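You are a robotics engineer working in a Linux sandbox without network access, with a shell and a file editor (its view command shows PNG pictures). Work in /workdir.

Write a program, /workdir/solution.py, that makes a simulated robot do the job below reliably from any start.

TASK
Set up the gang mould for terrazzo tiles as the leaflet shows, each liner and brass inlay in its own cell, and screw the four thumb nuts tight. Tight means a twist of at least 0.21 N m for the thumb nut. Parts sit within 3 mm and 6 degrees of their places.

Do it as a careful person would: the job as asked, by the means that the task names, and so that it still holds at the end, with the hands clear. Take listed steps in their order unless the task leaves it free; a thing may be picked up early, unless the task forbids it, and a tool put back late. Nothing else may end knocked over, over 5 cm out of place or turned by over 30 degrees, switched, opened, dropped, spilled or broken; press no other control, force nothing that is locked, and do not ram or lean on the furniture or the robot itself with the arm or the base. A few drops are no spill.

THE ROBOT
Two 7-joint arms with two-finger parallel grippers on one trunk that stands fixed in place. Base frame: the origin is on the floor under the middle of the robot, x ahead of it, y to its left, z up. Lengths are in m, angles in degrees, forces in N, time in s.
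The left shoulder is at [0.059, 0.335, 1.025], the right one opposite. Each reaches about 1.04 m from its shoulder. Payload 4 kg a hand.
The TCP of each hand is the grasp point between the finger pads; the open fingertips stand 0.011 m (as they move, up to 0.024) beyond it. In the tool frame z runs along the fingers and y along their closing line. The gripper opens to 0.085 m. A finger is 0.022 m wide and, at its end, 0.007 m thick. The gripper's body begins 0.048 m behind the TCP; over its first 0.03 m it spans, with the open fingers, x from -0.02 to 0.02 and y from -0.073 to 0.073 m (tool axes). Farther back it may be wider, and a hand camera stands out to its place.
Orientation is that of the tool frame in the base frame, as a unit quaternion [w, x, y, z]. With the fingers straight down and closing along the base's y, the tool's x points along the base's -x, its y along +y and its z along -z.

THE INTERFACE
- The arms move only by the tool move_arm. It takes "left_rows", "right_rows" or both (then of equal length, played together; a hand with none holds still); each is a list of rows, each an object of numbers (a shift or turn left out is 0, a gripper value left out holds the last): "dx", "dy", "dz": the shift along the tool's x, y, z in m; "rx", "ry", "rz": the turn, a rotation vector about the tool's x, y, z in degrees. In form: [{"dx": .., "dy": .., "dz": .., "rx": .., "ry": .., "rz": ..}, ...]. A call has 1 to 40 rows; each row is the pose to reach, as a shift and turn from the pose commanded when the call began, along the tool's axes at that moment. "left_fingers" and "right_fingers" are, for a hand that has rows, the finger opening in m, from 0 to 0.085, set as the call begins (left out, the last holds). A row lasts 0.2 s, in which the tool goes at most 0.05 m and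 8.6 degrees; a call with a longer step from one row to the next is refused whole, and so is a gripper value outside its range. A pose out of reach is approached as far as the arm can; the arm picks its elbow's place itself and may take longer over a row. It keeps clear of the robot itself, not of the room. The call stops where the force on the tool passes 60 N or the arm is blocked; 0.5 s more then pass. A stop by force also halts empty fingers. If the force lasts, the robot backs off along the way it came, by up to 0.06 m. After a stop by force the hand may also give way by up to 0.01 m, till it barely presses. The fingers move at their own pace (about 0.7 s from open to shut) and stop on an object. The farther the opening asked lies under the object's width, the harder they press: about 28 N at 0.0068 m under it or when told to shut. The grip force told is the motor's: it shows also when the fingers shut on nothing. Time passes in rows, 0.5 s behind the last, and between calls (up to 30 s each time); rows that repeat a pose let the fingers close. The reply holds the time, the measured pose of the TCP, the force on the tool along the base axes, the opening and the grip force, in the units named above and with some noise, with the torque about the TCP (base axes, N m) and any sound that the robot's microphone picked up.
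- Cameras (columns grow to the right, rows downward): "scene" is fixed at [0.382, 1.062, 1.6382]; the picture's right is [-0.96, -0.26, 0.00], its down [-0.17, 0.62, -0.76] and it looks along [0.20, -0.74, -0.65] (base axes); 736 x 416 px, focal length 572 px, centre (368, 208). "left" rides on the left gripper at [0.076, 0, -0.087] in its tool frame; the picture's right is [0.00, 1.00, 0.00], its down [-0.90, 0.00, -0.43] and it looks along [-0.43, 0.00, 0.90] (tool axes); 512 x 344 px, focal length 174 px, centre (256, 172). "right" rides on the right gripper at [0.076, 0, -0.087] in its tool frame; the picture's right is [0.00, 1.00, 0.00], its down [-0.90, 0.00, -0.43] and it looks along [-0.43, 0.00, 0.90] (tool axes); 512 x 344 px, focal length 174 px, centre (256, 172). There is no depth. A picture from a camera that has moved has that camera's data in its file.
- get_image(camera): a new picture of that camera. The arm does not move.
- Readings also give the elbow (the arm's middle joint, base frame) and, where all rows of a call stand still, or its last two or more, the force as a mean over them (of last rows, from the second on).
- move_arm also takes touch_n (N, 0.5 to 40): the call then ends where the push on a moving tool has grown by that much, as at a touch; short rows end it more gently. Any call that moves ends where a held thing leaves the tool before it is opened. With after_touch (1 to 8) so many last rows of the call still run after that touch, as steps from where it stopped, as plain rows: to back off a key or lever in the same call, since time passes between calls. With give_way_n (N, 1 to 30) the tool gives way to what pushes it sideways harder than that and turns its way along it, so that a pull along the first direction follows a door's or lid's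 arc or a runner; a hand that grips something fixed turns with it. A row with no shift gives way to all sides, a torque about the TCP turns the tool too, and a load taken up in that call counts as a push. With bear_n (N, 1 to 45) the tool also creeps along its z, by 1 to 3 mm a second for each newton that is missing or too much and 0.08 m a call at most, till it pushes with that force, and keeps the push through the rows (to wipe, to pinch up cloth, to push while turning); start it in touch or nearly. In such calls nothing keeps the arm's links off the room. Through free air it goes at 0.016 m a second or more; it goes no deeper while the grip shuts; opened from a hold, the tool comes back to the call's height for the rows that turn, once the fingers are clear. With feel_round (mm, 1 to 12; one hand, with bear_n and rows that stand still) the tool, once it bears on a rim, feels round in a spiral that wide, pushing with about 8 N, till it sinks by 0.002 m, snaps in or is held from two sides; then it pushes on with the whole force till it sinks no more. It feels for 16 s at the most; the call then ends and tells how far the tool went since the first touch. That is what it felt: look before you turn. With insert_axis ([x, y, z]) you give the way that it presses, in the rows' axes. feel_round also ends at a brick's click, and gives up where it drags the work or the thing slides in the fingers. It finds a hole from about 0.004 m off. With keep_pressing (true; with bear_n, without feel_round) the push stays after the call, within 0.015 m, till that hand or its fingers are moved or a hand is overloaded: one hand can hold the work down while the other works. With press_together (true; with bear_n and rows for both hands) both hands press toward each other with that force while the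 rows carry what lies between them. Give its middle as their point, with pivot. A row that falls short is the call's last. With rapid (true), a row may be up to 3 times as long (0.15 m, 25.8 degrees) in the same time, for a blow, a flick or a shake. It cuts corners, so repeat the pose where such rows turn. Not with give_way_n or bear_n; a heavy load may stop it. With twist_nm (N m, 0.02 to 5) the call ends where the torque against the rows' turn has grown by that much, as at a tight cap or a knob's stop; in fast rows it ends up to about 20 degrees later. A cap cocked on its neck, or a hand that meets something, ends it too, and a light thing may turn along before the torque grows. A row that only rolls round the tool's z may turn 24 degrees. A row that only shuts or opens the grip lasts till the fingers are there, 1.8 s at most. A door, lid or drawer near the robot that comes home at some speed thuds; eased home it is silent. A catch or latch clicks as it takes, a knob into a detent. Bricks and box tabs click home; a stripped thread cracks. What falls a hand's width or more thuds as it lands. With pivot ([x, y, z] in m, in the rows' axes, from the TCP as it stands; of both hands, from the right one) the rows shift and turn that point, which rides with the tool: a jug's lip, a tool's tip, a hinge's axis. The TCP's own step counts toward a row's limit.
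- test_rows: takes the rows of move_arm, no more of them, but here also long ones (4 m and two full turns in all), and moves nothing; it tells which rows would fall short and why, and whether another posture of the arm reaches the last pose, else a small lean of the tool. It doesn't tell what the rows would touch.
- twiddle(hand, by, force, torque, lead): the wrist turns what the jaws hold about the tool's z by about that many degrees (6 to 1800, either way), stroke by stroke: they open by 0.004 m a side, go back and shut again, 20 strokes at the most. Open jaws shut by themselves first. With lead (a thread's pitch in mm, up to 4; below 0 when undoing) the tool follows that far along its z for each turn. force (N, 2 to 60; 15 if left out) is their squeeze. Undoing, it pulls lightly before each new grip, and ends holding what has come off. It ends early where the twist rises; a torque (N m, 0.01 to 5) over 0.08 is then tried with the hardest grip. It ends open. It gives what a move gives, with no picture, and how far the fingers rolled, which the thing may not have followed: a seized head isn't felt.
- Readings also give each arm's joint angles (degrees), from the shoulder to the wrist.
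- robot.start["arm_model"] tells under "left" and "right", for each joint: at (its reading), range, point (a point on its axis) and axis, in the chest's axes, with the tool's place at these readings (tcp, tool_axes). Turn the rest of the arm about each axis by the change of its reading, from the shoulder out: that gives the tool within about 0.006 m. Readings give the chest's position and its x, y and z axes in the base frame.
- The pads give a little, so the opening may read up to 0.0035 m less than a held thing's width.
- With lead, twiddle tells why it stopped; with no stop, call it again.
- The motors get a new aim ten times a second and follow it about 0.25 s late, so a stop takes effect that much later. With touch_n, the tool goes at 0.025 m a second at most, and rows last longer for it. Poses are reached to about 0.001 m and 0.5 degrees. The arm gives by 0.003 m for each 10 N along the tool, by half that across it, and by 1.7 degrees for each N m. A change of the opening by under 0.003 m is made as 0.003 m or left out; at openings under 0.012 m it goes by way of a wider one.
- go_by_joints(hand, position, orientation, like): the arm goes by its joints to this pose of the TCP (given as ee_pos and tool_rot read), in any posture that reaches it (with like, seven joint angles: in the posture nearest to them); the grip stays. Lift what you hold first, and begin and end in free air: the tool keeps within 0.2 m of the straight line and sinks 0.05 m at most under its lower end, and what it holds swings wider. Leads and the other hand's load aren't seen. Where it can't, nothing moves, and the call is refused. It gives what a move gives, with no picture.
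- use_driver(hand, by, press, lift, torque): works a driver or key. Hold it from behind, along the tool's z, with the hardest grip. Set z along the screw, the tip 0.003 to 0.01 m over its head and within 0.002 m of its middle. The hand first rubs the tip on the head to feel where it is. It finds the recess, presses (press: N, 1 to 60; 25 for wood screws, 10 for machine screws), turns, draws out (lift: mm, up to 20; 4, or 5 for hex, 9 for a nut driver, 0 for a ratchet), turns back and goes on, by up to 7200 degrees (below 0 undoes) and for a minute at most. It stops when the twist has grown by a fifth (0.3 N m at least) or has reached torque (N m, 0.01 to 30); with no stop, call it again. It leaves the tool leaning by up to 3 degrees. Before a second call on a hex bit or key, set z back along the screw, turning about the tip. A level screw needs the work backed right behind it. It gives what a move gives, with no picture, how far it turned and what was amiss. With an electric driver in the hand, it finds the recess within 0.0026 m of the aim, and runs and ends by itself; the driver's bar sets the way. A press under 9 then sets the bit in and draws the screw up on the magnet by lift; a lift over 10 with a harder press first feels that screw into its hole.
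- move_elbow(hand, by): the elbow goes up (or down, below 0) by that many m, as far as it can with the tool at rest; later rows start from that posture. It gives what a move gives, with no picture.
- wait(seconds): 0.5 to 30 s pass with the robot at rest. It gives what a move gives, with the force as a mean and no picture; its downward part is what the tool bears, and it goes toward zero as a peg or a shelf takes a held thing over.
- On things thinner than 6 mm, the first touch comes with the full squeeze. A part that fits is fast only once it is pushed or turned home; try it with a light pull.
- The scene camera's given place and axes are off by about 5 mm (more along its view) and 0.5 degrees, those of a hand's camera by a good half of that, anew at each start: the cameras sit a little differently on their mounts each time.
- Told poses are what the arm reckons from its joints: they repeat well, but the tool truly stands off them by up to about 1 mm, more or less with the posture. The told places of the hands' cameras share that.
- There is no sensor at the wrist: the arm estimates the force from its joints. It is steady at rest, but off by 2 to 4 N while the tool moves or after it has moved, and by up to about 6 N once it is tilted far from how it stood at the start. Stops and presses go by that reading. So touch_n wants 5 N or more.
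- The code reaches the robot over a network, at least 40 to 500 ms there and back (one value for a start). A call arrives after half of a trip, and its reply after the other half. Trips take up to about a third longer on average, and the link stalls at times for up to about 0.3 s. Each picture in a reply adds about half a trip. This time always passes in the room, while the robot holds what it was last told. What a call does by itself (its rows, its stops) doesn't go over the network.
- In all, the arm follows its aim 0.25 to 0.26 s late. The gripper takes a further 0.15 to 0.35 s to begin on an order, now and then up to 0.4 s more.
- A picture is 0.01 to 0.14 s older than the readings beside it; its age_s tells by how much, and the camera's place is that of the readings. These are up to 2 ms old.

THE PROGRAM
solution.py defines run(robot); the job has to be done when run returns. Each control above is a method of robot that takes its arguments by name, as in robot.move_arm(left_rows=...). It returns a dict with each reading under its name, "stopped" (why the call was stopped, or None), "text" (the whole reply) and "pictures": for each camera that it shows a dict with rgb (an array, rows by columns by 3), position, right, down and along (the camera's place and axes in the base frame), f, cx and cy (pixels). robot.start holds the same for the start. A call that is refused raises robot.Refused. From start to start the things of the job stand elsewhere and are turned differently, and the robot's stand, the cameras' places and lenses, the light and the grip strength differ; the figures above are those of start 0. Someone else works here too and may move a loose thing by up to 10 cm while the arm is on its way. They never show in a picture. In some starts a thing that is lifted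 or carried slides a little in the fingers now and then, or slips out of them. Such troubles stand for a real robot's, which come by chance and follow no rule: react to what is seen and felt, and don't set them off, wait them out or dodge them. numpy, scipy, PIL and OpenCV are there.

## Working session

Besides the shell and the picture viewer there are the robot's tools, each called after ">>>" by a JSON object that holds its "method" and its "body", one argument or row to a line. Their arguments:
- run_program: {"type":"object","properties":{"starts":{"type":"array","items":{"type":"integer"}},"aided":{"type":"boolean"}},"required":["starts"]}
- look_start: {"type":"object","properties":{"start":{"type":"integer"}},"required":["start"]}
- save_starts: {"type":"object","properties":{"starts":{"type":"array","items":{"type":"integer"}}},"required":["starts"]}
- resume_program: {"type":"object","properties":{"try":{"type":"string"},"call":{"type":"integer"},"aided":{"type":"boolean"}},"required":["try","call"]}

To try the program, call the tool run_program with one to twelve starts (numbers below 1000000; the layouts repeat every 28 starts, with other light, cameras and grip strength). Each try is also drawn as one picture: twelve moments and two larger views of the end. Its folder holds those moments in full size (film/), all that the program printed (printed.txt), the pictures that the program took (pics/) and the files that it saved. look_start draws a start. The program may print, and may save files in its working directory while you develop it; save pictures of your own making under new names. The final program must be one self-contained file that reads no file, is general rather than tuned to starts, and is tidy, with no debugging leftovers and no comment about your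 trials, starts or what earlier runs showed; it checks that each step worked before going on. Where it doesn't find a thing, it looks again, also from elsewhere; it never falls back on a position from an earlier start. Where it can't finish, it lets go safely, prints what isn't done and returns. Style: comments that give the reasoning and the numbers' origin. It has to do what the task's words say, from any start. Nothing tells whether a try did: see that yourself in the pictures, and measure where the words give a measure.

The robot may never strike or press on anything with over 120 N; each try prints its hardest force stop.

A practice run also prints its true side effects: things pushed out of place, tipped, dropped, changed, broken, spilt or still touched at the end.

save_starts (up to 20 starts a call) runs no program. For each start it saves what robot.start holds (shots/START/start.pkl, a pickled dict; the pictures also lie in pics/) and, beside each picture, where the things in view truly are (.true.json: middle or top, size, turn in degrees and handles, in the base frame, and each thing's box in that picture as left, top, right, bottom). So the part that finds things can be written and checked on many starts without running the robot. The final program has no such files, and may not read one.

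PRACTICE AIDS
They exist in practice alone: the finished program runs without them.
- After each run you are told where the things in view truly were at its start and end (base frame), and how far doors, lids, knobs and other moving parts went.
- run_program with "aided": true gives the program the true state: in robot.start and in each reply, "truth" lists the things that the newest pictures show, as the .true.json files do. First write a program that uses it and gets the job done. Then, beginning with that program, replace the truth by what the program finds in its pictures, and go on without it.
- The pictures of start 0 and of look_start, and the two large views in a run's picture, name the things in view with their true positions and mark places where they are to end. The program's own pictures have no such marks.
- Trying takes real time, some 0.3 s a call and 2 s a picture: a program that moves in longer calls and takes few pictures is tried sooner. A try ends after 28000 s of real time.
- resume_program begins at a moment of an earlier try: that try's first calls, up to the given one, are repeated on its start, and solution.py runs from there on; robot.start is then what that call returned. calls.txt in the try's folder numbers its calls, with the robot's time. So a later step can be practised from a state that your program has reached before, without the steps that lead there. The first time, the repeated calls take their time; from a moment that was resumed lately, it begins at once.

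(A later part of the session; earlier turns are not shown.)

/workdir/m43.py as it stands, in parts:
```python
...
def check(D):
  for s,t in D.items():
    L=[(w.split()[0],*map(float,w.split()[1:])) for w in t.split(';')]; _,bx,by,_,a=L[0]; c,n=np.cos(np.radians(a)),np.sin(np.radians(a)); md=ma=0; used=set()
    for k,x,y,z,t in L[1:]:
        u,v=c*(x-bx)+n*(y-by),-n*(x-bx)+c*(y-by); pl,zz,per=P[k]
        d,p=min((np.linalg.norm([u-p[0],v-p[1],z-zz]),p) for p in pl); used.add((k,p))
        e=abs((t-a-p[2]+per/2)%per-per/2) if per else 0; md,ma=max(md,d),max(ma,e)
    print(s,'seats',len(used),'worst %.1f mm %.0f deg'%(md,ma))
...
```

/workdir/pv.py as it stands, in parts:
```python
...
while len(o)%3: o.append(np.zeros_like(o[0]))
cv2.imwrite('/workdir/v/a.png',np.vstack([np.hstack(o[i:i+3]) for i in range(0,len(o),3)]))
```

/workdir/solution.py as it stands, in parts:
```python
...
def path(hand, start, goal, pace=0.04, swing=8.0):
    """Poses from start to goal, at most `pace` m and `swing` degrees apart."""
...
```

>>> {"method": "run_program", "body": {
  "starts": [175,176,177,178,179,180,181,182,183,184,185,186]
}}

```text
start 175: the program ran to its end; ended at 2068 s after 911 calls; force stops 0; side effects: none; picture: runs/048_start175/film.png
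truly, at the start (base frame, m): gang mould base middle [0.754, 0.146, 0.767], turned -89.0 degrees; slotted side middle [0.761, 0.595, 0.754], turned 176.0 degrees; clamp strap middle [0.677, 0.542, 0.761], turned -2.0 degrees; slotted side middle [0.674, 0.427, 0.771], turned -2.0 degrees; clamp strap middle [0.676, 0.485, 0.761], turned -2.0 degrees; divider middle [0.585, -0.095, 0.77], turned -90.0 degrees; divider middle [0.635, -0.095, 0.77], turned -90.0 degrees; divider middle [0.685, -0.095, 0.77], turned -90.0 degrees; divider middle [0.735, -0.095, 0.77], turned -90.0 degrees; divider middle [0.785, -0.095, 0.77], turned -90.0 degrees; round inlay middle [0.537, -0.151, 0.756], turned -118.0 degrees; red liner middle [0.525, 0.104, 0.753], turned 175.0 degrees; square inlay middle [0.586, -0.214, 0.758], turned 26.0 degrees; blue liner middle [0.571, 0.273, 0.756], turned -132.0 degrees; green liner middle [0.559, 0.014, 0.755], turned 177.0 degrees; hexagon inlay middle [0.685, -0.184, 0.758], turned -90.0 degrees
truly, at the end (base frame, m): gang mould base middle [0.727, 0.157, 0.767], turned -89.0 degrees; slotted side middle [0.778, 0.158, 0.765], turned 91.0 degrees; clamp strap middle [0.777, 0.158, 0.783], turned -89.0 degrees; slotted side middle [0.677, 0.156, 0.765], turned -89.0 degrees; clamp strap middle [0.677, 0.155, 0.783], turned -89.0 degrees; divider middle [0.726, 0.273, 0.772], turned -179.0 degrees; divider middle [0.727, 0.215, 0.772], turned -179.0 degrees; divider middle [0.728, 0.156, 0.772], turned -179.0 degrees; divider middle [0.729, 0.099, 0.772], turned -179.0 degrees; divider middle [0.729, 0.041, 0.772], turned 1.0 degrees; round inlay middle [0.719, 0.244, 0.769], turned 68.0 degrees; red liner middle [0.726, 0.244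, 0.758], turned -89.0 degrees; square inlay middle [0.72, 0.185, 0.769], turned 91.0 degrees; blue liner middle [0.727, 0.186, 0.758], turned -89.0 degrees; green liner middle [0.728, 0.128, 0.757], turned -89.0 degrees; hexagon inlay middle [0.721, 0.07, 0.769], turned 151.0 degrees
The mould is set up and its four nuts are tight.

start 176: the program ran to its end; ended at 2005 s after 867 calls; force stops 0; side effects: none; picture: runs/048_start176/film.png
truly, at the start (base frame, m): gang mould base middle [0.747, -0.073, 0.767], turned 95.0 degrees; slotted side middle [0.685, 0.164, 0.771], turned 0.0 degrees; clamp strap middle [0.685, 0.336, 0.761], turned 0.0 degrees; slotted side middle [0.685, 0.221, 0.771], turned 0.0 degrees; clamp strap middle [0.685, 0.279, 0.761], turned 0.0 degrees; divider middle [0.585, -0.295, 0.77], turned -90.0 degrees; divider middle [0.635, -0.295, 0.77], turned -90.0 degrees; divider middle [0.685, -0.295, 0.77], turned -90.0 degrees; divider middle [0.735, -0.295, 0.77], turned -90.0 degrees; divider middle [0.785, -0.295, 0.77], turned -90.0 degrees; round inlay middle [0.756, -0.397, 0.758], turned -7.0 degrees; red liner middle [0.523, -0.139, 0.753], turned -177.0 degrees; square inlay middle [0.593, -0.374, 0.758], turned 142.0 degrees; blue liner middle [0.561, 0.061, 0.756], turned 155.0 degrees; green liner middle [0.61, -0.178, 0.755], turned 14.0 degrees; hexagon inlay middle [0.838, -0.418, 0.755], turned -18.0 degrees
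truly, at the end (base frame, m): gang mould base middle [0.725, -0.085, 0.767], turned 89.0 degrees; slotted side middle [0.676, -0.085, 0.765], turned -91.0 degrees; clamp strap middle [0.776, -0.086, 0.783], turned 89.0 degrees; slotted side middle [0.776, -0.085, 0.765], turned 89.0 degrees; clamp strap middle [0.676, -0.085, 0.783], turned -91.0 degrees; divider middle [0.725, -0.085, 0.772], turned 0.0 degrees; divider middle [0.725, -0.201, 0.772], turned 0.0 degrees; divider middle [0.727, -0.027, 0.772], turned 0.0 degrees; divider middle [0.725, -0.143, 0.772], turned 0.0 degrees; divider middle [0.727, 0.031, 0.772], turned 0.0 degrees; round inlay middle [0.733, -0.172, 0.769], turned -82.0 degrees; red liner middle [0.725, -0.172, 0.758], turned 89.0 degrees; square inlay middle [0.734, -0.115, 0.769], turned 179.0 degrees; blue liner middle [0.726, -0.114, 0.758], turned 89.0 degrees; green liner middle [0.726, -0.056, 0.757], turned 89.0 degrees; hexagon inlay middle [0.735, 0.002, 0.769], turned -31.0 degrees
The mould is set up and its four nuts are tight.

start 177: the program ran to its end; ended at 2063 s after 925 calls; force stops 0; side effects: none; picture: runs/048_start177/film.png
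truly, at the start (base frame, m): gang mould base middle [0.753, 0.03, 0.767], turned -90.0 degrees; slotted side middle [0.685, 0.264, 0.771], turned 0.0 degrees; clamp strap middle [0.685, 0.436, 0.761], turned 0.0 degrees; slotted side middle [0.685, 0.321, 0.771], turned 0.0 degrees; clamp strap middle [0.685, 0.379, 0.761], turned 0.0 degrees; divider middle [0.58, -0.197, 0.77], turned -91.0 degrees; divider middle [0.63, -0.198, 0.77], turned -91.0 degrees; divider middle [0.68, -0.199, 0.77], turned -91.0 degrees; divider middle [0.73, -0.2, 0.77], turned -91.0 degrees; divider middle [0.78, -0.2, 0.77], turned -91.0 degrees; round inlay middle [0.847, -0.337, 0.749], turned -27.0 degrees; red liner middle [0.55, 0.006, 0.756], turned 98.0 degrees; square inlay middle [0.554, -0.28, 0.758], turned 4.0 degrees; blue liner middle [0.61, 0.158, 0.756], turned -27.0 degrees; green liner middle [0.566, -0.074, 0.755], turned 3.0 degrees; hexagon inlay middle [0.665, -0.298, 0.758], turned -40.0 degrees
truly, at the end (base frame, m): gang mould base middle [0.737, 0.025, 0.767], turned -83.0 degrees; slotted side middle [0.787, 0.031, 0.765], turned 97.0 degrees; clamp strap middle [0.687, 0.02, 0.783], turned -83.0 degrees; slotted side middle [0.687, 0.02, 0.765], turned -83.0 degrees; clamp strap middle [0.787, 0.032, 0.783], turned -83.0 degrees; divider middle [0.723, 0.14, 0.772], turned -174.0 degrees; divider middle [0.731, 0.083, 0.772], turned -174.0 degrees; divider middle [0.744, -0.032, 0.772], turned 6.0 degrees; divider middle [0.738, 0.025, 0.772], turned -174.0 degrees; divider middle [0.751, -0.09, 0.772], turned 6.0 degrees; round inlay middle [0.719, 0.111, 0.769], turned -8.0 degrees; red liner middle [0.727, 0.112, 0.758], turned -83.0 degrees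; square inlay middle [0.725, 0.054, 0.769], turned -83.0 degrees; blue liner middle [0.734, 0.054, 0.758], turned -83.0 degrees; green liner middle [0.741, -0.004, 0.757], turned -83.0 degrees; hexagon inlay middle [0.74, -0.063, 0.769], turned -143.0 degrees
1073 s: the fingers did not close on the thumb nut
The mould is set up and its four nuts are tight.

start 178: the program ran to its end; ended at 1898 s after 897 calls; force stops 0; side effects: none; picture: runs/048_start178/film.png
truly, at the start (base frame, m): gang mould base middle [0.75, 0.091, 0.767], turned -89.0 degrees; slotted side middle [0.685, 0.314, 0.771], turned 0.0 degrees; clamp strap middle [0.685, 0.486, 0.761], turned 0.0 degrees; slotted side middle [0.685, 0.371, 0.771], turned 0.0 degrees; clamp strap middle [0.685, 0.429, 0.761], turned 0.0 degrees; divider middle [0.585, -0.145, 0.77], turned -90.0 degrees; divider middle [0.635, -0.145, 0.77], turned -90.0 degrees; divider middle [0.685, -0.145, 0.77], turned -90.0 degrees; divider middle [0.735, -0.145, 0.77], turned -90.0 degrees; divider middle [0.785, -0.145, 0.77], turned -90.0 degrees; round inlay middle [0.679, -0.233, 0.758], turned -132.0 degrees; red liner middle [0.59, 0.056, 0.756], turned -90.0 degrees; square inlay middle [0.607, -0.224, 0.758], turned 28.0 degrees; blue liner middle [0.547, 0.227, 0.756], turned 104.0 degrees; green liner middle [0.625, -0.022, 0.755], turned 5.0 degrees; hexagon inlay middle [0.548, -0.224, 0.758], turned -81.0 degrees
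truly, at the end (base frame, m): gang mould base middle [0.73, 0.109, 0.767], turned -88.0 degrees; slotted side middle [0.68, 0.107, 0.765], turned -89.0 degrees; clamp strap middle [0.78, 0.111, 0.783], turned -89.0 degrees; slotted side middle [0.78, 0.111, 0.765], turned 92.0 degrees; clamp strap middle [0.68, 0.107, 0.783], turned -88.0 degrees; divider middle [0.727, 0.225, 0.772], turned -178.0 degrees; divider middle [0.729, 0.167, 0.772], turned -178.0 degrees; divider middle [0.731, 0.109, 0.772], turned -178.0 degrees; divider middle [0.731, 0.051, 0.772], turned -178.0 degrees; divider middle [0.734, -0.007, 0.772], turned 2.0 degrees; round inlay middle [0.72, 0.195, 0.769], turned -72.0 degrees; red liner middle [0.728, 0.195, 0.758], turned -88.0 degrees; square inlay middle [0.72, 0.137, 0.769], turned 92.0 degrees; blue liner middle [0.729, 0.137, 0.758], turned -88.0 degrees; green liner middle [0.731, 0.08, 0.757], turned -88.0 degrees; hexagon inlay middle [0.725, 0.022, 0.769], turned -29.0 degrees
406 s: stopped in row 3 (left hand): the held thing left the tool; the commanded pose is now the measured one
The mould is set up and its four nuts are tight.

start 179: the program ran to its end; ended at 3082 s after 1263 calls; force stops 0; side effects: none; picture: runs/048_start179/film.png
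truly, at the start (base frame, m): gang mould base middle [0.745, 0.045, 0.767], turned -90.0 degrees; slotted side middle [0.702, 0.252, 0.771], turned 2.0 degrees; clamp strap middle [0.743, 0.443, 0.761], turned -4.0 degrees; slotted side middle [0.735, 0.328, 0.771], turned -4.0 degrees; clamp strap middle [0.739, 0.386, 0.761], turned -4.0 degrees; divider middle [0.585, -0.195, 0.77], turned -90.0 degrees; divider middle [0.635, -0.195, 0.77], turned -90.0 degrees; divider middle [0.685, -0.195, 0.77], turned -90.0 degrees; divider middle [0.735, -0.195, 0.77], turned -90.0 degrees; divider middle [0.785, -0.195, 0.77], turned -90.0 degrees; round inlay middle [0.778, -0.275, 0.758], turned -30.0 degrees; red liner middle [0.592, -0.005, 0.756], turned -89.0 degrees; square inlay middle [0.597, -0.297, 0.758], turned -62.0 degrees; blue liner middle [0.591, 0.151, 0.756], turned -89.0 degrees; green liner middle [0.578, -0.08, 0.755], turned 72.0 degrees; hexagon inlay middle [0.877, -0.276, 0.749], turned -28.0 degrees
truly, at the end (base frame, m): gang mould base middle [0.731, 0.069, 0.767], turned -86.0 degrees; slotted side middle [0.781, 0.073, 0.765], turned 94.0 degrees; clamp strap middle [0.681, 0.067, 0.783], turned -86.0 degrees; slotted side middle [0.681, 0.066, 0.765], turned -86.0 degrees; clamp strap middle [0.781, 0.072, 0.783], turned -86.0 degrees; divider middle [0.724, 0.185, 0.772], turned -176.0 degrees; divider middle [0.727, 0.127, 0.772], turned -176.0 degrees; divider middle [0.735, 0.011, 0.772], turned 4.0 degrees; divider middle [0.731, 0.069, 0.772], turned -176.0 degrees; divider middle [0.74, -0.047, 0.772], turned 4.0 degrees; round inlay middle [0.718, 0.155, 0.769], turned 49.0 degrees; red liner middle [0.726, 0.156, 0.758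], turned -86.0 degrees; square inlay middle [0.722, 0.097, 0.769], turned 3.0 degrees; blue liner middle [0.73, 0.098, 0.758], turned -85.0 degrees; green liner middle [0.733, 0.04, 0.757], turned -85.0 degrees; hexagon inlay middle [0.73, -0.019, 0.769], turned -26.0 degrees
662 s: the yellow liner is not where it was
1590 s: no way was found to bring the strap, plain side
The mould is set up and its four nuts are tight.

start 180: the program ran to its end; ended at 3032 s after 1195 calls; force stops 0; side effects: none; picture: runs/048_start180/film.png
truly, at the start (base frame, m): gang mould base middle [0.749, 0.034, 0.767], turned -90.0 degrees; slotted side middle [0.675, 0.264, 0.771], turned 3.0 degrees; clamp strap middle [0.664, 0.435, 0.761], turned 3.0 degrees; slotted side middle [0.671, 0.321, 0.771], turned 3.0 degrees; clamp strap middle [0.668, 0.379, 0.761], turned 3.0 degrees; divider middle [0.585, -0.195, 0.77], turned -90.0 degrees; divider middle [0.635, -0.195, 0.77], turned -90.0 degrees; divider middle [0.685, -0.195, 0.77], turned -90.0 degrees; divider middle [0.735, -0.195, 0.77], turned -90.0 degrees; divider middle [0.785, -0.195, 0.77], turned -90.0 degrees; round inlay middle [0.795, -0.289, 0.758], turned 14.0 degrees; red liner middle [0.585, 0.002, 0.756], turned -94.0 degrees; square inlay middle [0.613, -0.307, 0.758], turned -40.0 degrees; blue liner middle [0.544, 0.151, 0.756], turned 82.0 degrees; green liner middle [0.581, -0.076, 0.755], turned -94.0 degrees; hexagon inlay middle [0.538, -0.188, 0.756], turned 118.0 degrees
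truly, at the end (base frame, m): gang mould base middle [0.731, 0.023, 0.767], turned -96.0 degrees; slotted side middle [0.78, 0.017, 0.765], turned 84.0 degrees; clamp strap middle [0.682, 0.029, 0.783], turned 84.0 degrees; slotted side middle [0.682, 0.029, 0.765], turned -96.0 degrees; clamp strap middle [0.781, 0.017, 0.783], turned -96.0 degrees; divider middle [0.744, 0.138, 0.772], turned -6.0 degrees; divider middle [0.737, 0.081, 0.772], turned 174.0 degrees; divider middle [0.725, -0.034, 0.772], turned -6.0 degrees; divider middle [0.731, 0.023, 0.772], turned 173.0 degrees; divider middle [0.718, -0.092, 0.772], turned -7.0 degrees; round inlay middle [0.734, 0.11, 0.769], turned 53.0 degrees; red liner middle [0.741, 0.109, 0.758], turned -96.0 degrees; square inlay middle [0.727, 0.053, 0.769], turned -96.0 degrees; blue liner middle [0.734, 0.052, 0.758], turned -96.0 degrees; green liner middle [0.728, -0.006, 0.757], turned -96.0 degrees; hexagon inlay middle [0.714, -0.063, 0.769], turned 144.0 degrees
162 s: the slotted side can't be set in as it is held
While setting a part aside: the slotted side has stayed behind
428 s: stopped in row 1 (left hand): the held thing left the tool; the commanded pose is now the measured one
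722 s: the fingers did not close on the hexagon inlay
994 s: the divider has stayed behind
1197 s: the divider 3 does not go in
1418 s: the divider 3 does not go in
The mould is set up and its four nuts are tight.

start 181: the program ran to its end; ended at 1957 s after 874 calls; force stops 0; side effects: none; picture: runs/048_start181/film.png
truly, at the start (base frame, m): gang mould base middle [0.748, -0.025, 0.767], turned -90.0 degrees; slotted side middle [0.727, 0.214, 0.771], turned -180.0 degrees; clamp strap middle [0.669, 0.401, 0.761], turned 1.0 degrees; slotted side middle [0.672, 0.286, 0.771], turned 1.0 degrees; clamp strap middle [0.67, 0.344, 0.761], turned 1.0 degrees; divider middle [0.585, -0.245, 0.77], turned -90.0 degrees; divider middle [0.635, -0.245, 0.77], turned -90.0 degrees; divider middle [0.685, -0.245, 0.77], turned -90.0 degrees; divider middle [0.735, -0.245, 0.77], turned -90.0 degrees; divider middle [0.785, -0.245, 0.77], turned -90.0 degrees; round inlay middle [0.816, -0.323, 0.758], turned 73.0 degrees; red liner middle [0.594, -0.034, 0.756], turned -89.0 degrees; square inlay middle [0.741, -0.32, 0.758], turned 20.0 degrees; blue liner middle [0.628, 0.13, 0.756], turned 6.0 degrees; green liner middle [0.589, -0.133, 0.755], turned -89.0 degrees; hexagon inlay middle [0.538, -0.368, 0.756], turned -33.0 degrees
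truly, at the end (base frame, m): gang mould base middle [0.739, -0.028, 0.767], turned -93.0 degrees; slotted side middle [0.79, -0.03, 0.765], turned 87.0 degrees; clamp strap middle [0.79, -0.03, 0.783], turned -93.0 degrees; slotted side middle [0.689, -0.026, 0.765], turned -93.0 degrees; clamp strap middle [0.689, -0.026, 0.783], turned -93.0 degrees; divider middle [0.746, 0.088, 0.772], turned -3.0 degrees; divider middle [0.736, -0.086, 0.772], turned -3.0 degrees; divider middle [0.739, -0.028, 0.772], turned -3.0 degrees; divider middle [0.743, 0.03, 0.772], turned 177.0 degrees; divider middle [0.733, -0.144, 0.772], turned -3.0 degrees; round inlay middle [0.737, 0.06, 0.769], turned 115.0 degrees; red liner middle [0.744, 0.059, 0.758], turned -93.0 degrees; square inlay middle [0.733, 0.0, 0.769], turned 87.0 degrees; blue liner middle [0.741, 0.0, 0.758], turned -93.0 degrees; green liner middle [0.738, -0.057, 0.757], turned -93.0 degrees; hexagon inlay middle [0.727, -0.115, 0.769], turned 27.0 degrees
The mould is set up and its four nuts are tight.

start 182: the program ran to its end; ended at 2525 s after 1017 calls; force stops 0; side effects: none; picture: runs/048_start182/film.png
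truly, at the start (base frame, m): gang mould base middle [0.746, 0.024, 0.767], turned -91.0 degrees; slotted side middle [0.718, 0.251, 0.771], turned 178.0 degrees; clamp strap middle [0.686, 0.443, 0.761], turned -2.0 degrees; slotted side middle [0.681, 0.328, 0.771], turned -2.0 degrees; clamp strap middle [0.683, 0.386, 0.761], turned -2.0 degrees; divider middle [0.585, -0.195, 0.77], turned -90.0 degrees; divider middle [0.635, -0.195, 0.77], turned -90.0 degrees; divider middle [0.685, -0.195, 0.77], turned -90.0 degrees; divider middle [0.735, -0.195, 0.77], turned -90.0 degrees; divider middle [0.785, -0.195, 0.77], turned -90.0 degrees; round inlay middle [0.619, -0.307, 0.758], turned -89.0 degrees; red liner middle [0.59, 0.006, 0.756], turned -90.0 degrees; square inlay middle [0.534, -0.166, 0.756], turned 127.0 degrees; blue liner middle [0.616, 0.169, 0.756], turned -160.0 degrees; green liner middle [0.567, -0.084, 0.755], turned 162.0 degrees; hexagon inlay middle [0.685, -0.284, 0.758], turned -90.0 degrees
truly, at the end (base frame, m): gang mould base middle [0.745, 0.053, 0.767], turned -83.0 degrees; slotted side middle [0.795, 0.059, 0.765], turned 97.0 degrees; clamp strap middle [0.695, 0.047, 0.783], turned -83.0 degrees; slotted side middle [0.695, 0.046, 0.765], turned -83.0 degrees; clamp strap middle [0.795, 0.06, 0.783], turned -83.0 degrees; divider middle [0.731, 0.168, 0.772], turned -173.0 degrees; divider middle [0.738, 0.11, 0.772], turned -173.0 degrees; divider middle [0.753, -0.005, 0.772], turned 7.0 degrees; divider middle [0.745, 0.052, 0.772], turned -173.0 degrees; divider middle [0.76, -0.063, 0.772], turned -173.0 degrees; round inlay middle [0.727, 0.139, 0.769], turned -8.0 degrees; red liner middle [0.735, 0.14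, 0.758], turned -82.0 degrees; square inlay middle [0.734, 0.081, 0.769], turned 97.0 degrees; blue liner middle [0.742, 0.082, 0.758], turned -83.0 degrees; green liner middle [0.749, 0.024, 0.757], turned -83.0 degrees; hexagon inlay middle [0.748, -0.036, 0.769], turned -22.0 degrees
240 s: stopped in row 3 (left hand): the held thing left the tool; the commanded pose is now the measured one
The mould is set up and its four nuts are tight.

start 183: the program ran to its end; ended at 2331 s after 915 calls; force stops 0; side effects: none; picture: runs/048_start183/film.png
truly, at the start (base frame, m): gang mould base middle [0.744, 0.046, 0.767], turned -92.0 degrees; slotted side middle [0.7, 0.265, 0.771], turned 0.0 degrees; clamp strap middle [0.701, 0.437, 0.761], turned 0.0 degrees; slotted side middle [0.7, 0.322, 0.771], turned 0.0 degrees; clamp strap middle [0.701, 0.38, 0.761], turned 0.0 degrees; divider middle [0.585, -0.195, 0.77], turned -90.0 degrees; divider middle [0.635, -0.195, 0.77], turned -90.0 degrees; divider middle [0.685, -0.195, 0.77], turned -90.0 degrees; divider middle [0.735, -0.195, 0.77], turned -90.0 degrees; divider middle [0.785, -0.195, 0.77], turned -90.0 degrees; round inlay middle [0.837, -0.296, 0.755], turned 74.0 degrees; red liner middle [0.552, 0.006, 0.756], turned -49.0 degrees; square inlay middle [0.528, -0.234, 0.754], turned -24.0 degrees; blue liner middle [0.556, 0.167, 0.756], turned 178.0 degrees; green liner middle [0.594, -0.088, 0.755], turned -88.0 degrees; hexagon inlay middle [0.556, -0.313, 0.758], turned 78.0 degrees
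truly, at the end (base frame, m): gang mould base middle [0.744, 0.062, 0.767], turned -86.0 degrees; slotted side middle [0.795, 0.065, 0.765], turned 94.0 degrees; clamp strap middle [0.695, 0.057, 0.783], turned -86.0 degrees; slotted side middle [0.695, 0.058, 0.765], turned -86.0 degrees; clamp strap middle [0.795, 0.065, 0.783], turned -86.0 degrees; divider middle [0.736, 0.177, 0.772], turned -176.0 degrees; divider middle [0.741, 0.12, 0.772], turned -176.0 degrees; divider middle [0.75, 0.004, 0.772], turned 4.0 degrees; divider middle [0.746, 0.061, 0.772], turned -176.0 degrees; divider middle [0.753, -0.054, 0.772], turned 4.0 degrees; round inlay middle [0.731, 0.148, 0.769], turned -125.0 degrees; red liner middle [0.738, 0.149, 0.758], turned -86.0 degrees; square inlay middle [0.735, 0.091, 0.769], turned 5.0 degrees; blue liner middle [0.743, 0.091, 0.758], turned -85.0 degrees; green liner middle [0.747, 0.032, 0.757], turned -86.0 degrees; hexagon inlay middle [0.743, -0.026, 0.769], turned 155.0 degrees
The mould is set up and its four nuts are tight.

start 184: the program ran to its end; ended at 1901 s after 821 calls; force stops 0; side effects: none; picture: runs/048_start184/film.png
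truly, at the start (base frame, m): gang mould base middle [0.745, -0.055, 0.767], turned -90.0 degrees; slotted side middle [0.716, 0.164, 0.771], turned 3.0 degrees; clamp strap middle [0.708, 0.335, 0.761], turned 3.0 degrees; slotted side middle [0.713, 0.221, 0.771], turned 3.0 degrees; clamp strap middle [0.711, 0.278, 0.761], turned 3.0 degrees; divider middle [0.585, -0.295, 0.77], turned -90.0 degrees; divider middle [0.635, -0.295, 0.77], turned -90.0 degrees; divider middle [0.685, -0.295, 0.77], turned -90.0 degrees; divider middle [0.735, -0.295, 0.77], turned -90.0 degrees; divider middle [0.785, -0.295, 0.77], turned -90.0 degrees; round inlay middle [0.765, -0.384, 0.758], turned -90.0 degrees; red liner middle [0.59, -0.094, 0.756], turned -90.0 degrees; square inlay middle [0.867, -0.398, 0.749], turned -141.0 degrees; blue liner middle [0.56, 0.063, 0.756], turned -103.0 degrees; green liner middle [0.554, -0.183, 0.755], turned -60.0 degrees; hexagon inlay middle [0.703, -0.383, 0.758], turned -69.0 degrees
truly, at the end (base frame, m): gang mould base middle [0.733, -0.077, 0.767], turned -94.0 degrees; slotted side middle [0.783, -0.081, 0.765], turned 86.0 degrees; clamp strap middle [0.684, -0.074, 0.783], turned -94.0 degrees; slotted side middle [0.683, -0.073, 0.765], turned -94.0 degrees; clamp strap middle [0.783, -0.081, 0.783], turned -94.0 degrees; divider middle [0.738, -0.019, 0.772], turned -4.0 degrees; divider middle [0.734, -0.077, 0.772], turned -5.0 degrees; divider middle [0.729, -0.135, 0.772], turned -4.0 degrees; divider middle [0.74, 0.039, 0.772], turned -4.0 degrees; divider middle [0.725, -0.193, 0.772], turned -4.0 degrees; round inlay middle [0.732, 0.01, 0.769], turned -19.0 degrees; red liner middle [0.74, 0.01, 0.758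], turned -94.0 degrees; square inlay middle [0.728, -0.047, 0.769], turned 176.0 degrees; blue liner middle [0.736, -0.048, 0.758], turned -94.0 degrees; green liner middle [0.731, -0.106, 0.757], turned -94.0 degrees; hexagon inlay middle [0.72, -0.163, 0.769], turned -34.0 degrees
The mould is set up and its four nuts are tight.

start 185: the program ran to its end; ended at 2595 s after 1122 calls; force stops 0; side effects: none; picture: runs/048_start185/film.png
truly, at the start (base frame, m): gang mould base middle [0.749, 0.044, 0.767], turned -89.0 degrees; slotted side middle [0.685, 0.264, 0.771], turned 0.0 degrees; clamp strap middle [0.685, 0.436, 0.761], turned 0.0 degrees; slotted side middle [0.685, 0.321, 0.771], turned 0.0 degrees; clamp strap middle [0.685, 0.379, 0.761], turned 0.0 degrees; divider middle [0.585, -0.195, 0.77], turned -90.0 degrees; divider middle [0.635, -0.195, 0.77], turned -90.0 degrees; divider middle [0.685, -0.195, 0.77], turned -90.0 degrees; divider middle [0.735, -0.195, 0.77], turned -90.0 degrees; divider middle [0.785, -0.195, 0.77], turned -90.0 degrees; round inlay middle [0.533, -0.238, 0.755], turned -34.0 degrees; red liner middle [0.59, 0.006, 0.756], turned -90.0 degrees; square inlay middle [0.529, -0.308, 0.755], turned -47.0 degrees; blue liner middle [0.619, 0.171, 0.756], turned 151.0 degrees; green liner middle [0.56, -0.075, 0.755], turned 98.0 degrees; hexagon inlay middle [0.614, -0.276, 0.758], turned 16.0 degrees
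truly, at the end (base frame, m): gang mould base middle [0.747, 0.039, 0.767], turned -83.0 degrees; slotted side middle [0.797, 0.045, 0.765], turned 97.0 degrees; clamp strap middle [0.797, 0.045, 0.783], turned -83.0 degrees; slotted side middle [0.697, 0.033, 0.765], turned -83.0 degrees; clamp strap middle [0.697, 0.032, 0.783], turned -83.0 degrees; divider middle [0.733, 0.154, 0.772], turned -173.0 degrees; divider middle [0.741, 0.096, 0.772], turned -173.0 degrees; divider middle [0.753, -0.019, 0.772], turned 7.0 degrees; divider middle [0.747, 0.039, 0.772], turned -173.0 degrees; divider middle [0.763, -0.076, 0.772], turned -173.0 degrees; round inlay middle [0.727, 0.124, 0.769], turned 115.0 degrees; red liner middle [0.736, 0.125, 0.758], turned -83.0 degrees; square inlay middle [0.736, 0.066, 0.769], turned 7.0 degrees; blue liner middle [0.744, 0.067, 0.758], turned -83.0 degrees; green liner middle [0.751, 0.01, 0.757], turned -83.0 degrees; hexagon inlay middle [0.749, -0.047, 0.769], turned -84.0 degrees
258 s: stopped in row 3 (left hand): the held thing left the tool; the commanded pose is now the measured one
1060 s: stopped in row 3 (left hand): the held thing left the tool; the commanded pose is now the measured one
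1264 s: stopped in row 7 (right hand): the held thing left the tool; the commanded pose is now the measured one
The mould is set up and its four nuts are tight.

start 186: the program ran to its end; ended at 2006 s after 936 calls; force stops 0; side effects: none; picture: runs/048_start186/film.png
truly, at the start (base frame, m): gang mould base middle [0.749, 0.07, 0.767], turned -92.0 degrees; slotted side middle [0.685, 0.264, 0.771], turned 0.0 degrees; clamp strap middle [0.685, 0.436, 0.761], turned 0.0 degrees; slotted side middle [0.644, 0.329, 0.771], turned -179.0 degrees; clamp strap middle [0.685, 0.379, 0.761], turned 0.0 degrees; divider middle [0.585, -0.195, 0.77], turned -90.0 degrees; divider middle [0.635, -0.195, 0.77], turned -90.0 degrees; divider middle [0.685, -0.195, 0.77], turned -90.0 degrees; divider middle [0.735, -0.195, 0.77], turned -90.0 degrees; divider middle [0.785, -0.195, 0.77], turned -90.0 degrees; round inlay middle [0.8, -0.279, 0.758], turned -165.0 degrees; red liner middle [0.59, 0.006, 0.756], turned -90.0 degrees; square inlay middle [0.605, -0.284, 0.758], turned -90.0 degrees; blue liner middle [0.579, 0.191, 0.756], turned 93.0 degrees; green liner middle [0.611, -0.082, 0.755], turned 133.0 degrees; hexagon inlay middle [0.533, -0.169, 0.755], turned -32.0 degrees
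truly, at the end (base frame, m): gang mould base middle [0.737, 0.074, 0.767], turned -87.0 degrees; slotted side middle [0.686, 0.072, 0.765], turned -87.0 degrees; clamp strap middle [0.688, 0.071, 0.783], turned -87.0 degrees; slotted side middle [0.787, 0.077, 0.765], turned 93.0 degrees; clamp strap middle [0.787, 0.077, 0.783], turned 93.0 degrees; divider middle [0.731, 0.19, 0.772], turned -177.0 degrees; divider middle [0.734, 0.133, 0.772], turned -176.0 degrees; divider middle [0.738, 0.075, 0.772], turned 3.0 degrees; divider middle [0.741, 0.017, 0.772], turned -177.0 degrees; divider middle [0.744, -0.041, 0.772], turned 3.0 degrees; round inlay middle [0.725, 0.161, 0.769], turned -86.0 degrees; red liner middle [0.732, 0.161, 0.758], turned -87.0 degrees; square inlay middle [0.728, 0.103, 0.769], turned -177.0 degrees; blue liner middle [0.735, 0.104, 0.758], turned -87.0 degrees; green liner middle [0.739, 0.045, 0.757], turned -87.0 degrees; hexagon inlay middle [0.735, -0.012, 0.769], turned -27.0 degrees
1274 s: stopped in row 6 (right hand): the held thing left the tool; the commanded pose is now the measured one
The mould is set up and its four nuts are tight.
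```

```bash
cd /workdir && cp solution.py final_c.py && cat > m48.py <<'E'
from m43 import check
D={
175:"B 727 157 767 -89;S 778 158 765 91;T 777 158 783 -89;S 677 156 765 -89;T 677 155 783 -89;D 726 273 772 -179;D 727 215 772 -179;D 728 156 772 -179;D 729 99 772 -179;D 729 41 772 1;o 719 244 769 68;r 726 244 758 -89;q 720 185 769 91;b 727 186 758 -89;g 728 128 757 -89;h 721 70 769 151",
176:"B 725 -85 767 89;S 676 -85 765 -91;T 776 -86 783 89;S 776 -85 765 89;T 676 -85 783 -91;D 725 -85 772 0;D 725 -201 772 0;D 727 -27 772 0;D 725 -143 772 0;D 727 31 772 0;o 733 -172 769 -82;r 725 -172 758 89;q 734 -115 769 179;b 726 -114 758 89;g 726 -56 757 89;h 735 2 769 -31",
177:"B 737 25 767 -83;S 787 31 765 97;T 687 20 783 -83;S 687 20 765 -83;T 787 32 783 -83;D 723 140 772 -174;D 731 83 772 -174;D 744 -32 772 6;D 738 25 772 -174;D 751 -90 772 6;o 719 111 769 -8;r 727 112 758 -83;q 725 54 769 -83;b 734 54 758 -83;g 741 -4 757 -83;h 740 -63 769 -143",
178:"B 730 109 767 -88;S 680 107 765 -89;T 780 111 783 -89;S 780 111 765 92;T 680 107 783 -88;D 727 225 772 -178;D 729 167 772 -178;D 731 109 772 -178;D 731 51 772 -178;D 734 -7 772 2;o 720 195 769 -72;r 728 195 758 -88;q 720 137 769 92;b 729 137 758 -88;g 731 80 757 -88;h 725 22 769 -29",
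179:"B 731 69 767 -86;S 781 73 765 94;T 681 67 783 -86;S 681 66 765 -86;T 781 72 783 -86;D 724 185 772 -176;D 727 127 772 -176;D 735 11 772 4;D 731 69 772 -176;D 740 -47 772 4;o 718 155 769 49;r 726 156 758 -86;q 722 97 769 3;b 730 98 758 -85;g 733 40 757 -85;h 730 -19 769 -26",
180:"B 731 23 767 -96;S 780 17 765 84;T 682 29 783 84;S 682 29 765 -96;T 781 17 783 -96;D 744 138 772 -6;D 737 81 772 174;D 725 -34 772 -6;D 731 23 772 173;D 718 -92 772 -7;o 734 110 769 53;r 741 109 758 -96;q 727 53 769 -96;b 734 52 758 -96;g 728 -6 757 -96;h 714 -63 769 144",
181:"B 739 -28 767 -93;S 790 -30 765 87;T 790 -30 783 -93;S 689 -26 765 -93;T 689 -26 783 -93;D 746 88 772 -3;D 736 -86 772 -3;D 739 -28 772 -3;D 743 30 772 177;D 733 -144 772 -3;o 737 60 769 115;r 744 59 758 -93;q 733 0 769 87;b 741 0 758 -93;g 738 -57 757 -93;h 727 -115 769 27",
182:"B 745 53 767 -83;S 795 59 765 97;T 695 47 783 -83;S 695 46 765 -83;T 795 60 783 -83;D 731 168 772 -173;D 738 110 772 -173;D 753 -5 772 7;D 745 52 772 -173;D 760 -63 772 -173;o 727 139 769 -8;r 735 140 758 -82;q 734 81 769 97;b 742 82 758 -83;g 749 24 757 -83;h 748 -36 769 -22",
183:"B 744 62 767 -86;S 795 65 765 94;T 695 57 783 -86;S 695 58 765 -86;T 795 65 783 -86;D 736 177 772 -176;D 741 120 772 -176;D 750 4 772 4;D 746 61 772 -176;D 753 -54 772 4;o 731 148 769 -125;r 738 149 758 -86;q 735 91 769 5;b 743 91 758 -85;g 747 32 757 -86;h 743 -26 769 155",
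184:"B 733 -77 767 -94;S 783 -81 765 86;T 684 -74 783 -94;S 683 -73 765 -94;T 783 -81 783 -94;D 738 -19 772 -4;D 734 -77 772 -5;D 729 -135 772 -4;D 740 39 772 -4;D 725 -193 772 -4;o 732 10 769 -19;r 740 10 758 -94;q 728 -47 769 176;b 736 -48 758 -94;g 731 -106 757 -94;h 720 -163 769 -34",
185:"B 747 39 767 -83;S 797 45 765 97;T 797 45 783 -83;S 697 33 765 -83;T 697 32 783 -83;D 733 154 772 -173;D 741 96 772 -173;D 753 -19 772 7;D 747 39 772 -173;D 763 -76 772 -173;o 727 124 769 115;r 736 125 758 -83;q 736 66 769 7;b 744 67 758 -83;g 751 10 757 -83;h 749 -47 769 -84",
186:"B 737 74 767 -87;S 686 72 765 -87;T 688 71 783 -87;S 787 77 765 93;T 787 77 783 93;D 731 190 772 -177;D 734 133 772 -176;D 738 75 772 3;D 741 17 772 -177;D 744 -41 772 3;o 725 161 769 -86;r 732 161 758 -87;q 728 103 769 -177;b 735 104 758 -87;g 739 45 757 -87;h 735 -12 769 -27",
}
check(D)
E
python3 m48.py; python3 - <<'E'
import glob,os,cv2,numpy as np
o=[]
for s in range(175,187):
    F=sorted(glob.glob(f'/workdir/runs/048_start{s}/pics/*.png'),key=lambda f:int(os.path.basename(f).split('_')[0]))
    im=cv2.imread(F[-1]); cv2.putText(im,str(s),(5,22),0,0.8,(0,255,255),2); o.append(im)
cv2.imwrite('/workdir/v/a.png',np.vstack([np.hstack(o[i:i+3]) for i in range(0,12,3)]))
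o=[]
for s in range(175,187):
    f=sorted(glob.glob(f'/workdir/runs/048_start{s}/film/11_*.png'))[0]
    im=cv2.imread(f); h,w=im.shape[:2]; im=cv2.resize(im[int(.08*h):int(.85*h),int(.15*w):int(.8*w)],(512,344)); cv2.putText(im,str(s),(5,22),0,0.8,(0,255,255),2); o.append(im)
cv2.imwrite('/workdir/v/b.png',np.vstack([np.hstack(o[i:i+3]) for i in range(0,12,3)]))
E
```

```text
175 seats 15 worst 1.7 mm 0 deg
176 seats 15 worst 2.0 mm 1 deg
177 seats 15 worst 1.3 mm 1 deg
178 seats 15 worst 1.4 mm 1 deg
179 seats 15 worst 1.5 mm 1 deg
180 seats 15 worst 1.9 mm 1 deg
181 seats 15 worst 1.6 mm 0 deg
182 seats 15 worst 1.7 mm 1 deg
183 seats 15 worst 2.2 mm 1 deg
184 seats 15 worst 1.1 mm 1 deg
185 seats 15 worst 1.9 mm 1 deg
186 seats 15 worst 1.9 mm 1 deg
```

View /workdir/v/a.png

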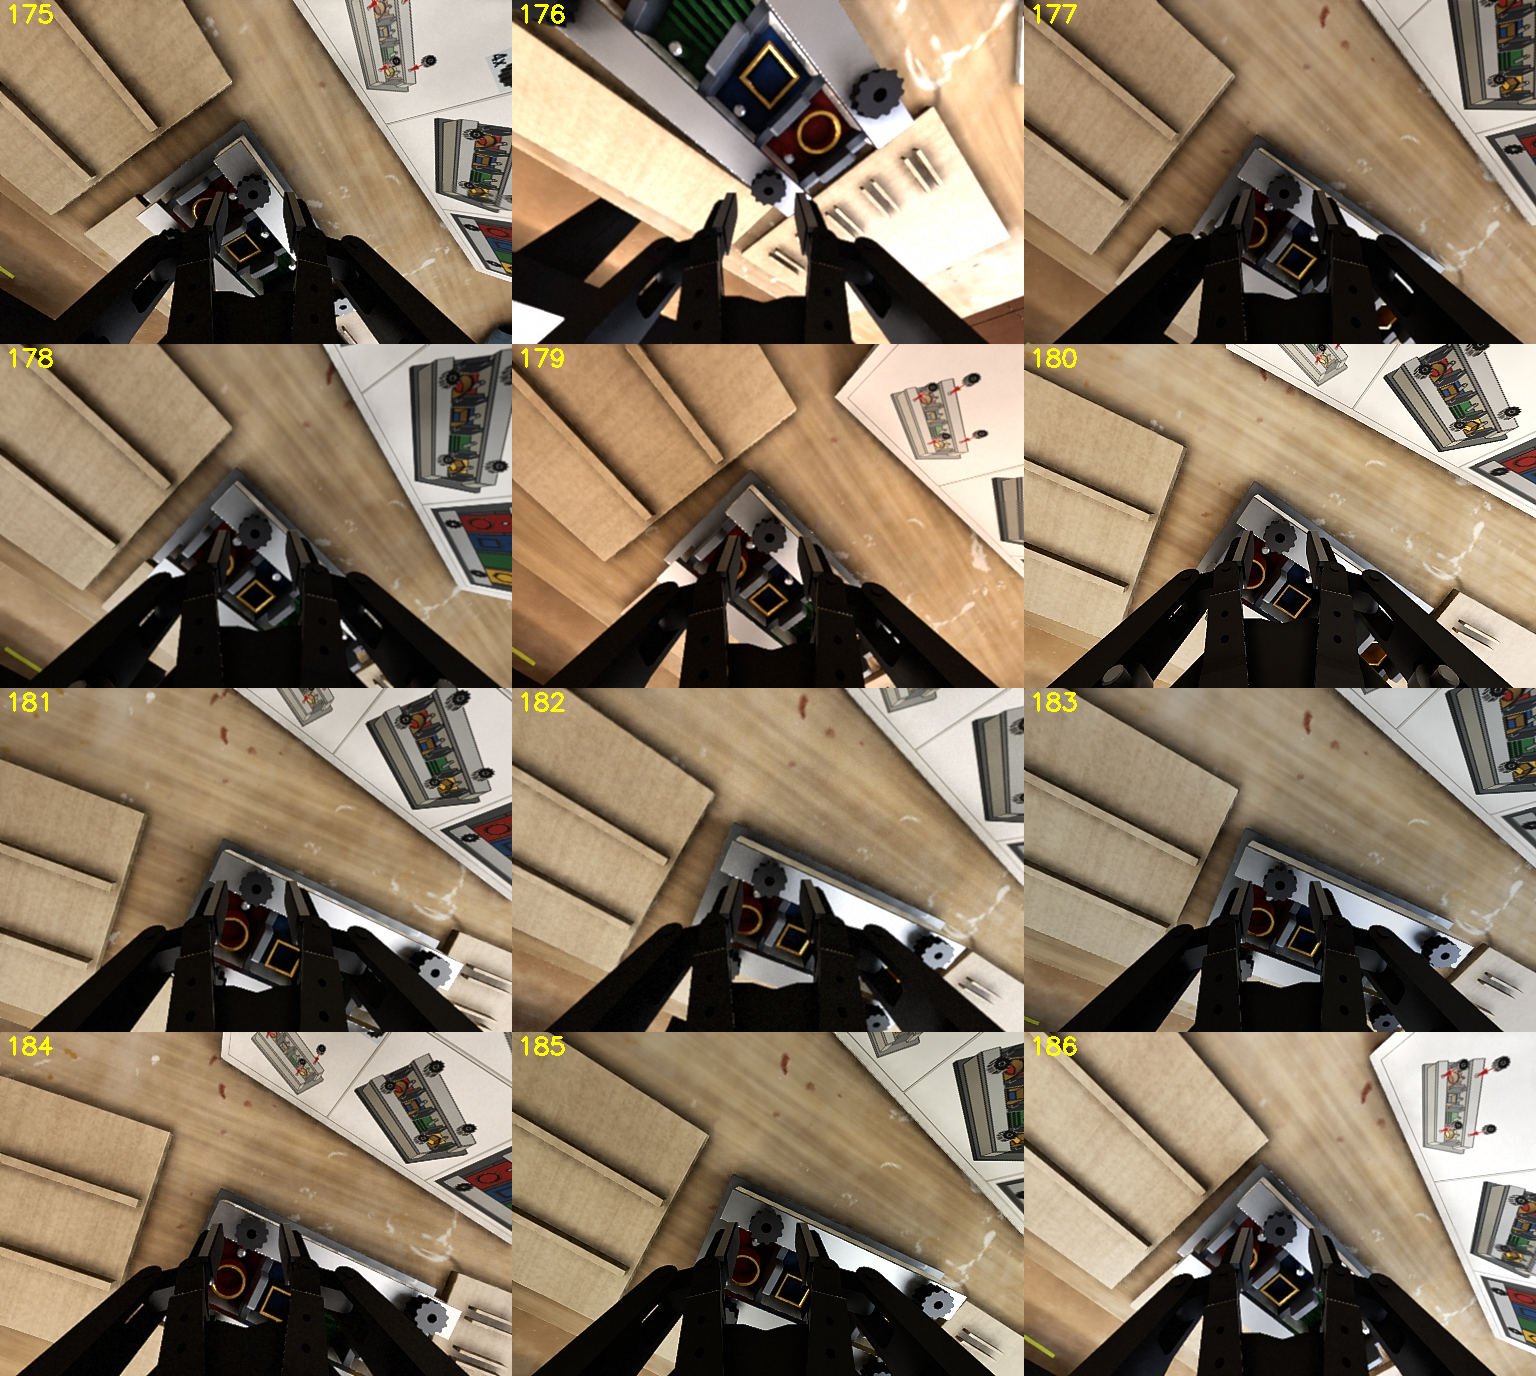

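View /workdir/v/b.png

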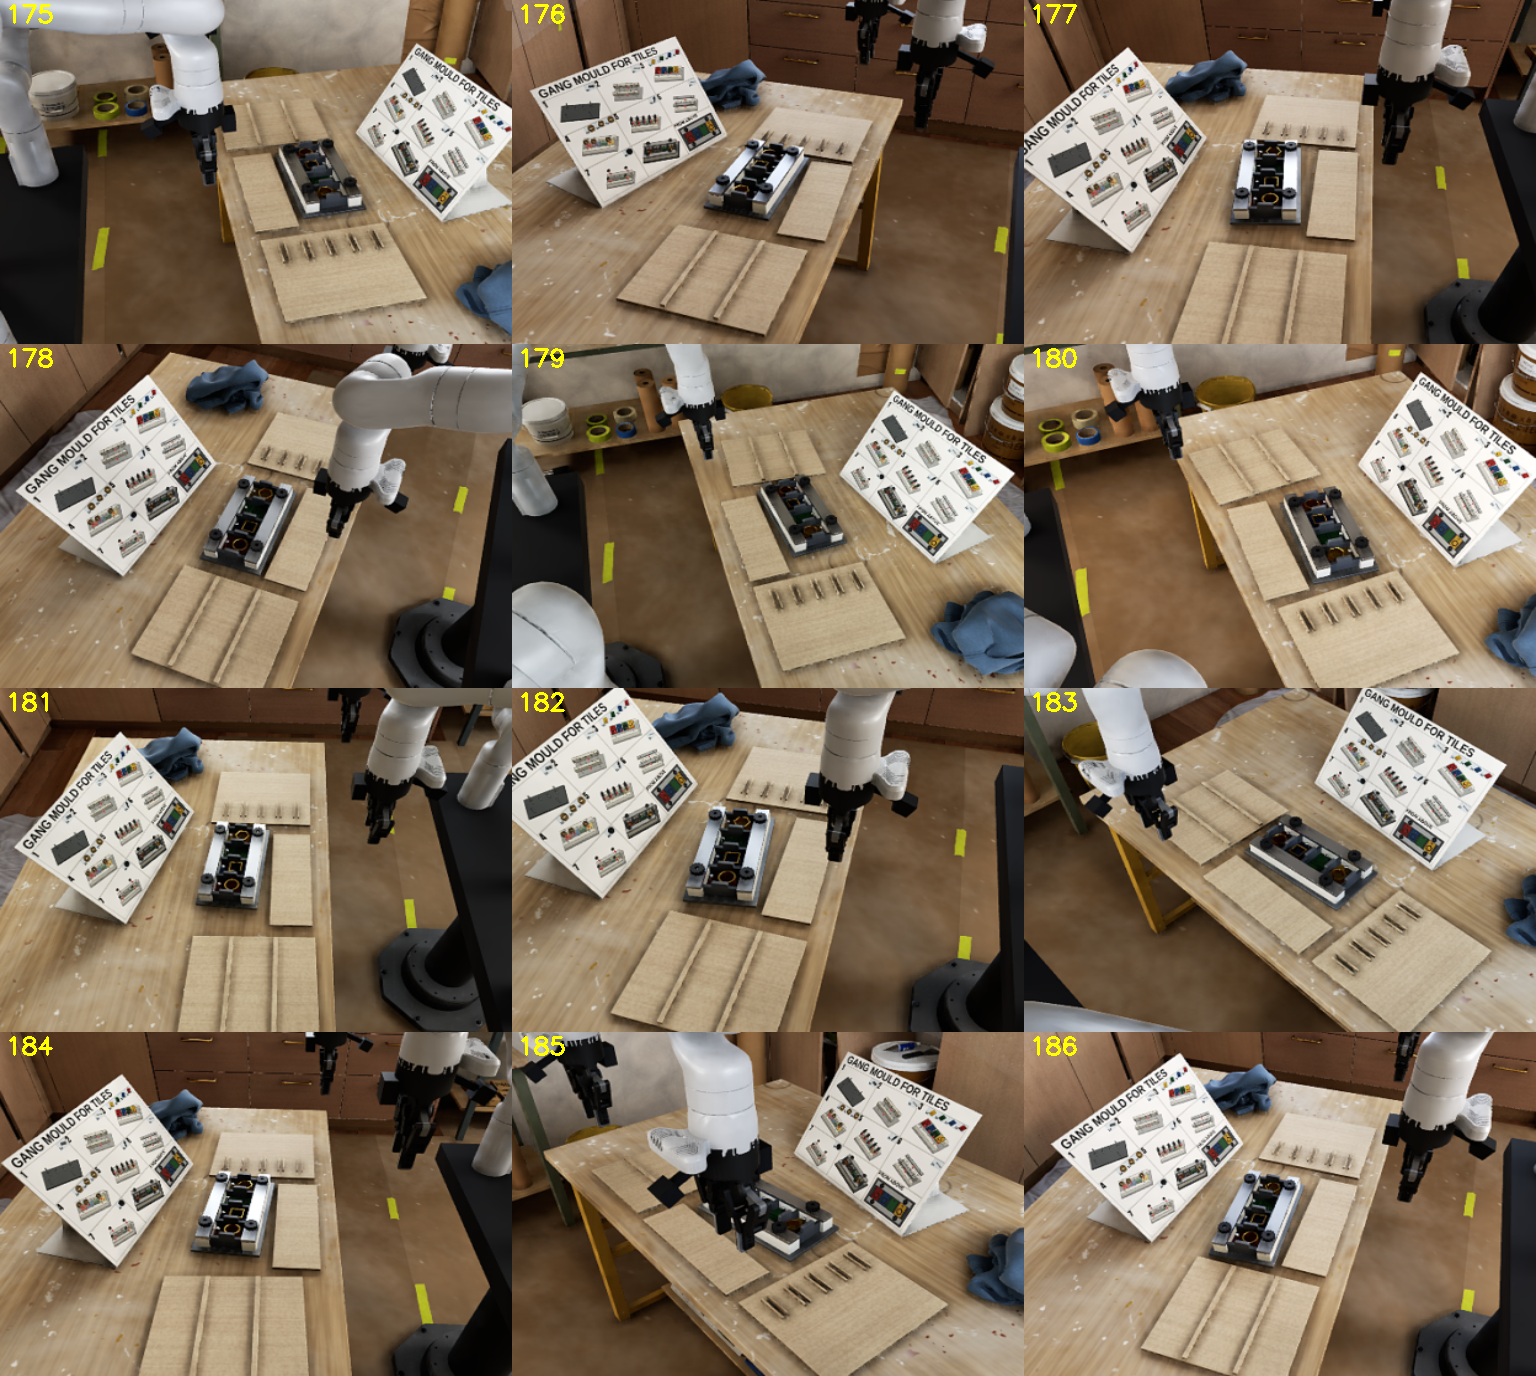

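```bash
cd /workdir && awk '$2>860 && $2<1010' runs/048_start180/calls.txt | awk '{printf "%s %s %s; ", $1,$2,substr($4,1,3)}'; echo; python3 - <<'E'
import glob,os,cv2,numpy as np
def mont(run,times,out):
    F=sorted(glob.glob(f'/workdir/runs/{run}/pics/*.png'),key=lambda f:int(os.path.basename(f).split('_')[0]))
    F=[f for f in F if not os.path.basename(f).startswith('000')]
    C=[l.split() for l in open(f'/workdir/runs/{run}/calls.txt') if 'get_image' in l]
    T=np.array([float(c[1]) for c in C]); o=[]
    for t,n in times:
        i=np.searchsorted(T,t)
        for j in range(i-n,i):
            im=cv2.imread(F[j]); im=(255*(im/255.)**0.7).astype('uint8'); cv2.putText(im,f'{C[j][0]} {C[j][1]}s',(5,18),0,0.55,(0,255,255),2); o.append(im)
    while len(o)%3: o.append(np.zeros_like(o[0]))
    cv2.imwrite(out,np.vstack([np.hstack(o[i:i+3]) for i in range(0,len(o),3)]))
mont('048_start180',[(162,3),(994,3),(1197,3),(1418,3)],'/workdir/v/a.png')
mont('048_start179',[(662,3),(1150,3),(1350,3),(1590,3)],'/workdir/v/b.png')
E
```

```text
377 862.6 mov; 378 866.0 mov; 379 868.1 mov; 380 869.7 mov; 381 869.9 get; 382 873.4 mov; 383 873.6 get; 384 875.6 mov; 385 878.4 mov; 386 880.0 mov; 387 880.2 get; 388 882.3 mov; 389 883.7 mov; 390 887.3 mov; 391 889.4 mov; 392 889.7 get; 393 891.4 mov; 394 895.3 mov; 395 898.6 mov; 396 900.2 mov; 397 901.8 mov; 398 902.0 get; 399 904.1 mov; 400 907.7 go_; 401 909.1 mov; 402 912.4 mov; 403 912.7 get; 404 914.6 mov; 405 917.2 mov; 406 918.6 mov; 407 918.9 get; 408 920.9 mov; 409 922.3 mov; 410 925.9 mov; 411 928.1 mov; 412 928.3 get; 413 930.0 mov; 414 933.8 mov; 415 936.8 mov; 416 954.2 mov; 417 971.2 mov; 418 988.1 mov; 419 989.4 mov; 420 991.5 mov; 421 992.9 mov; 422 994.5 mov; 423 998.7 mov; 424 1001.2 mov; 425 1001.5 get; 426 1003.4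 mov; 427 1003.7 get; 428 1005.5 mov; 429 1005.8 get; 430 1007.6 mov; 431 1007.9 get; 432 1009.8 mov; 
```

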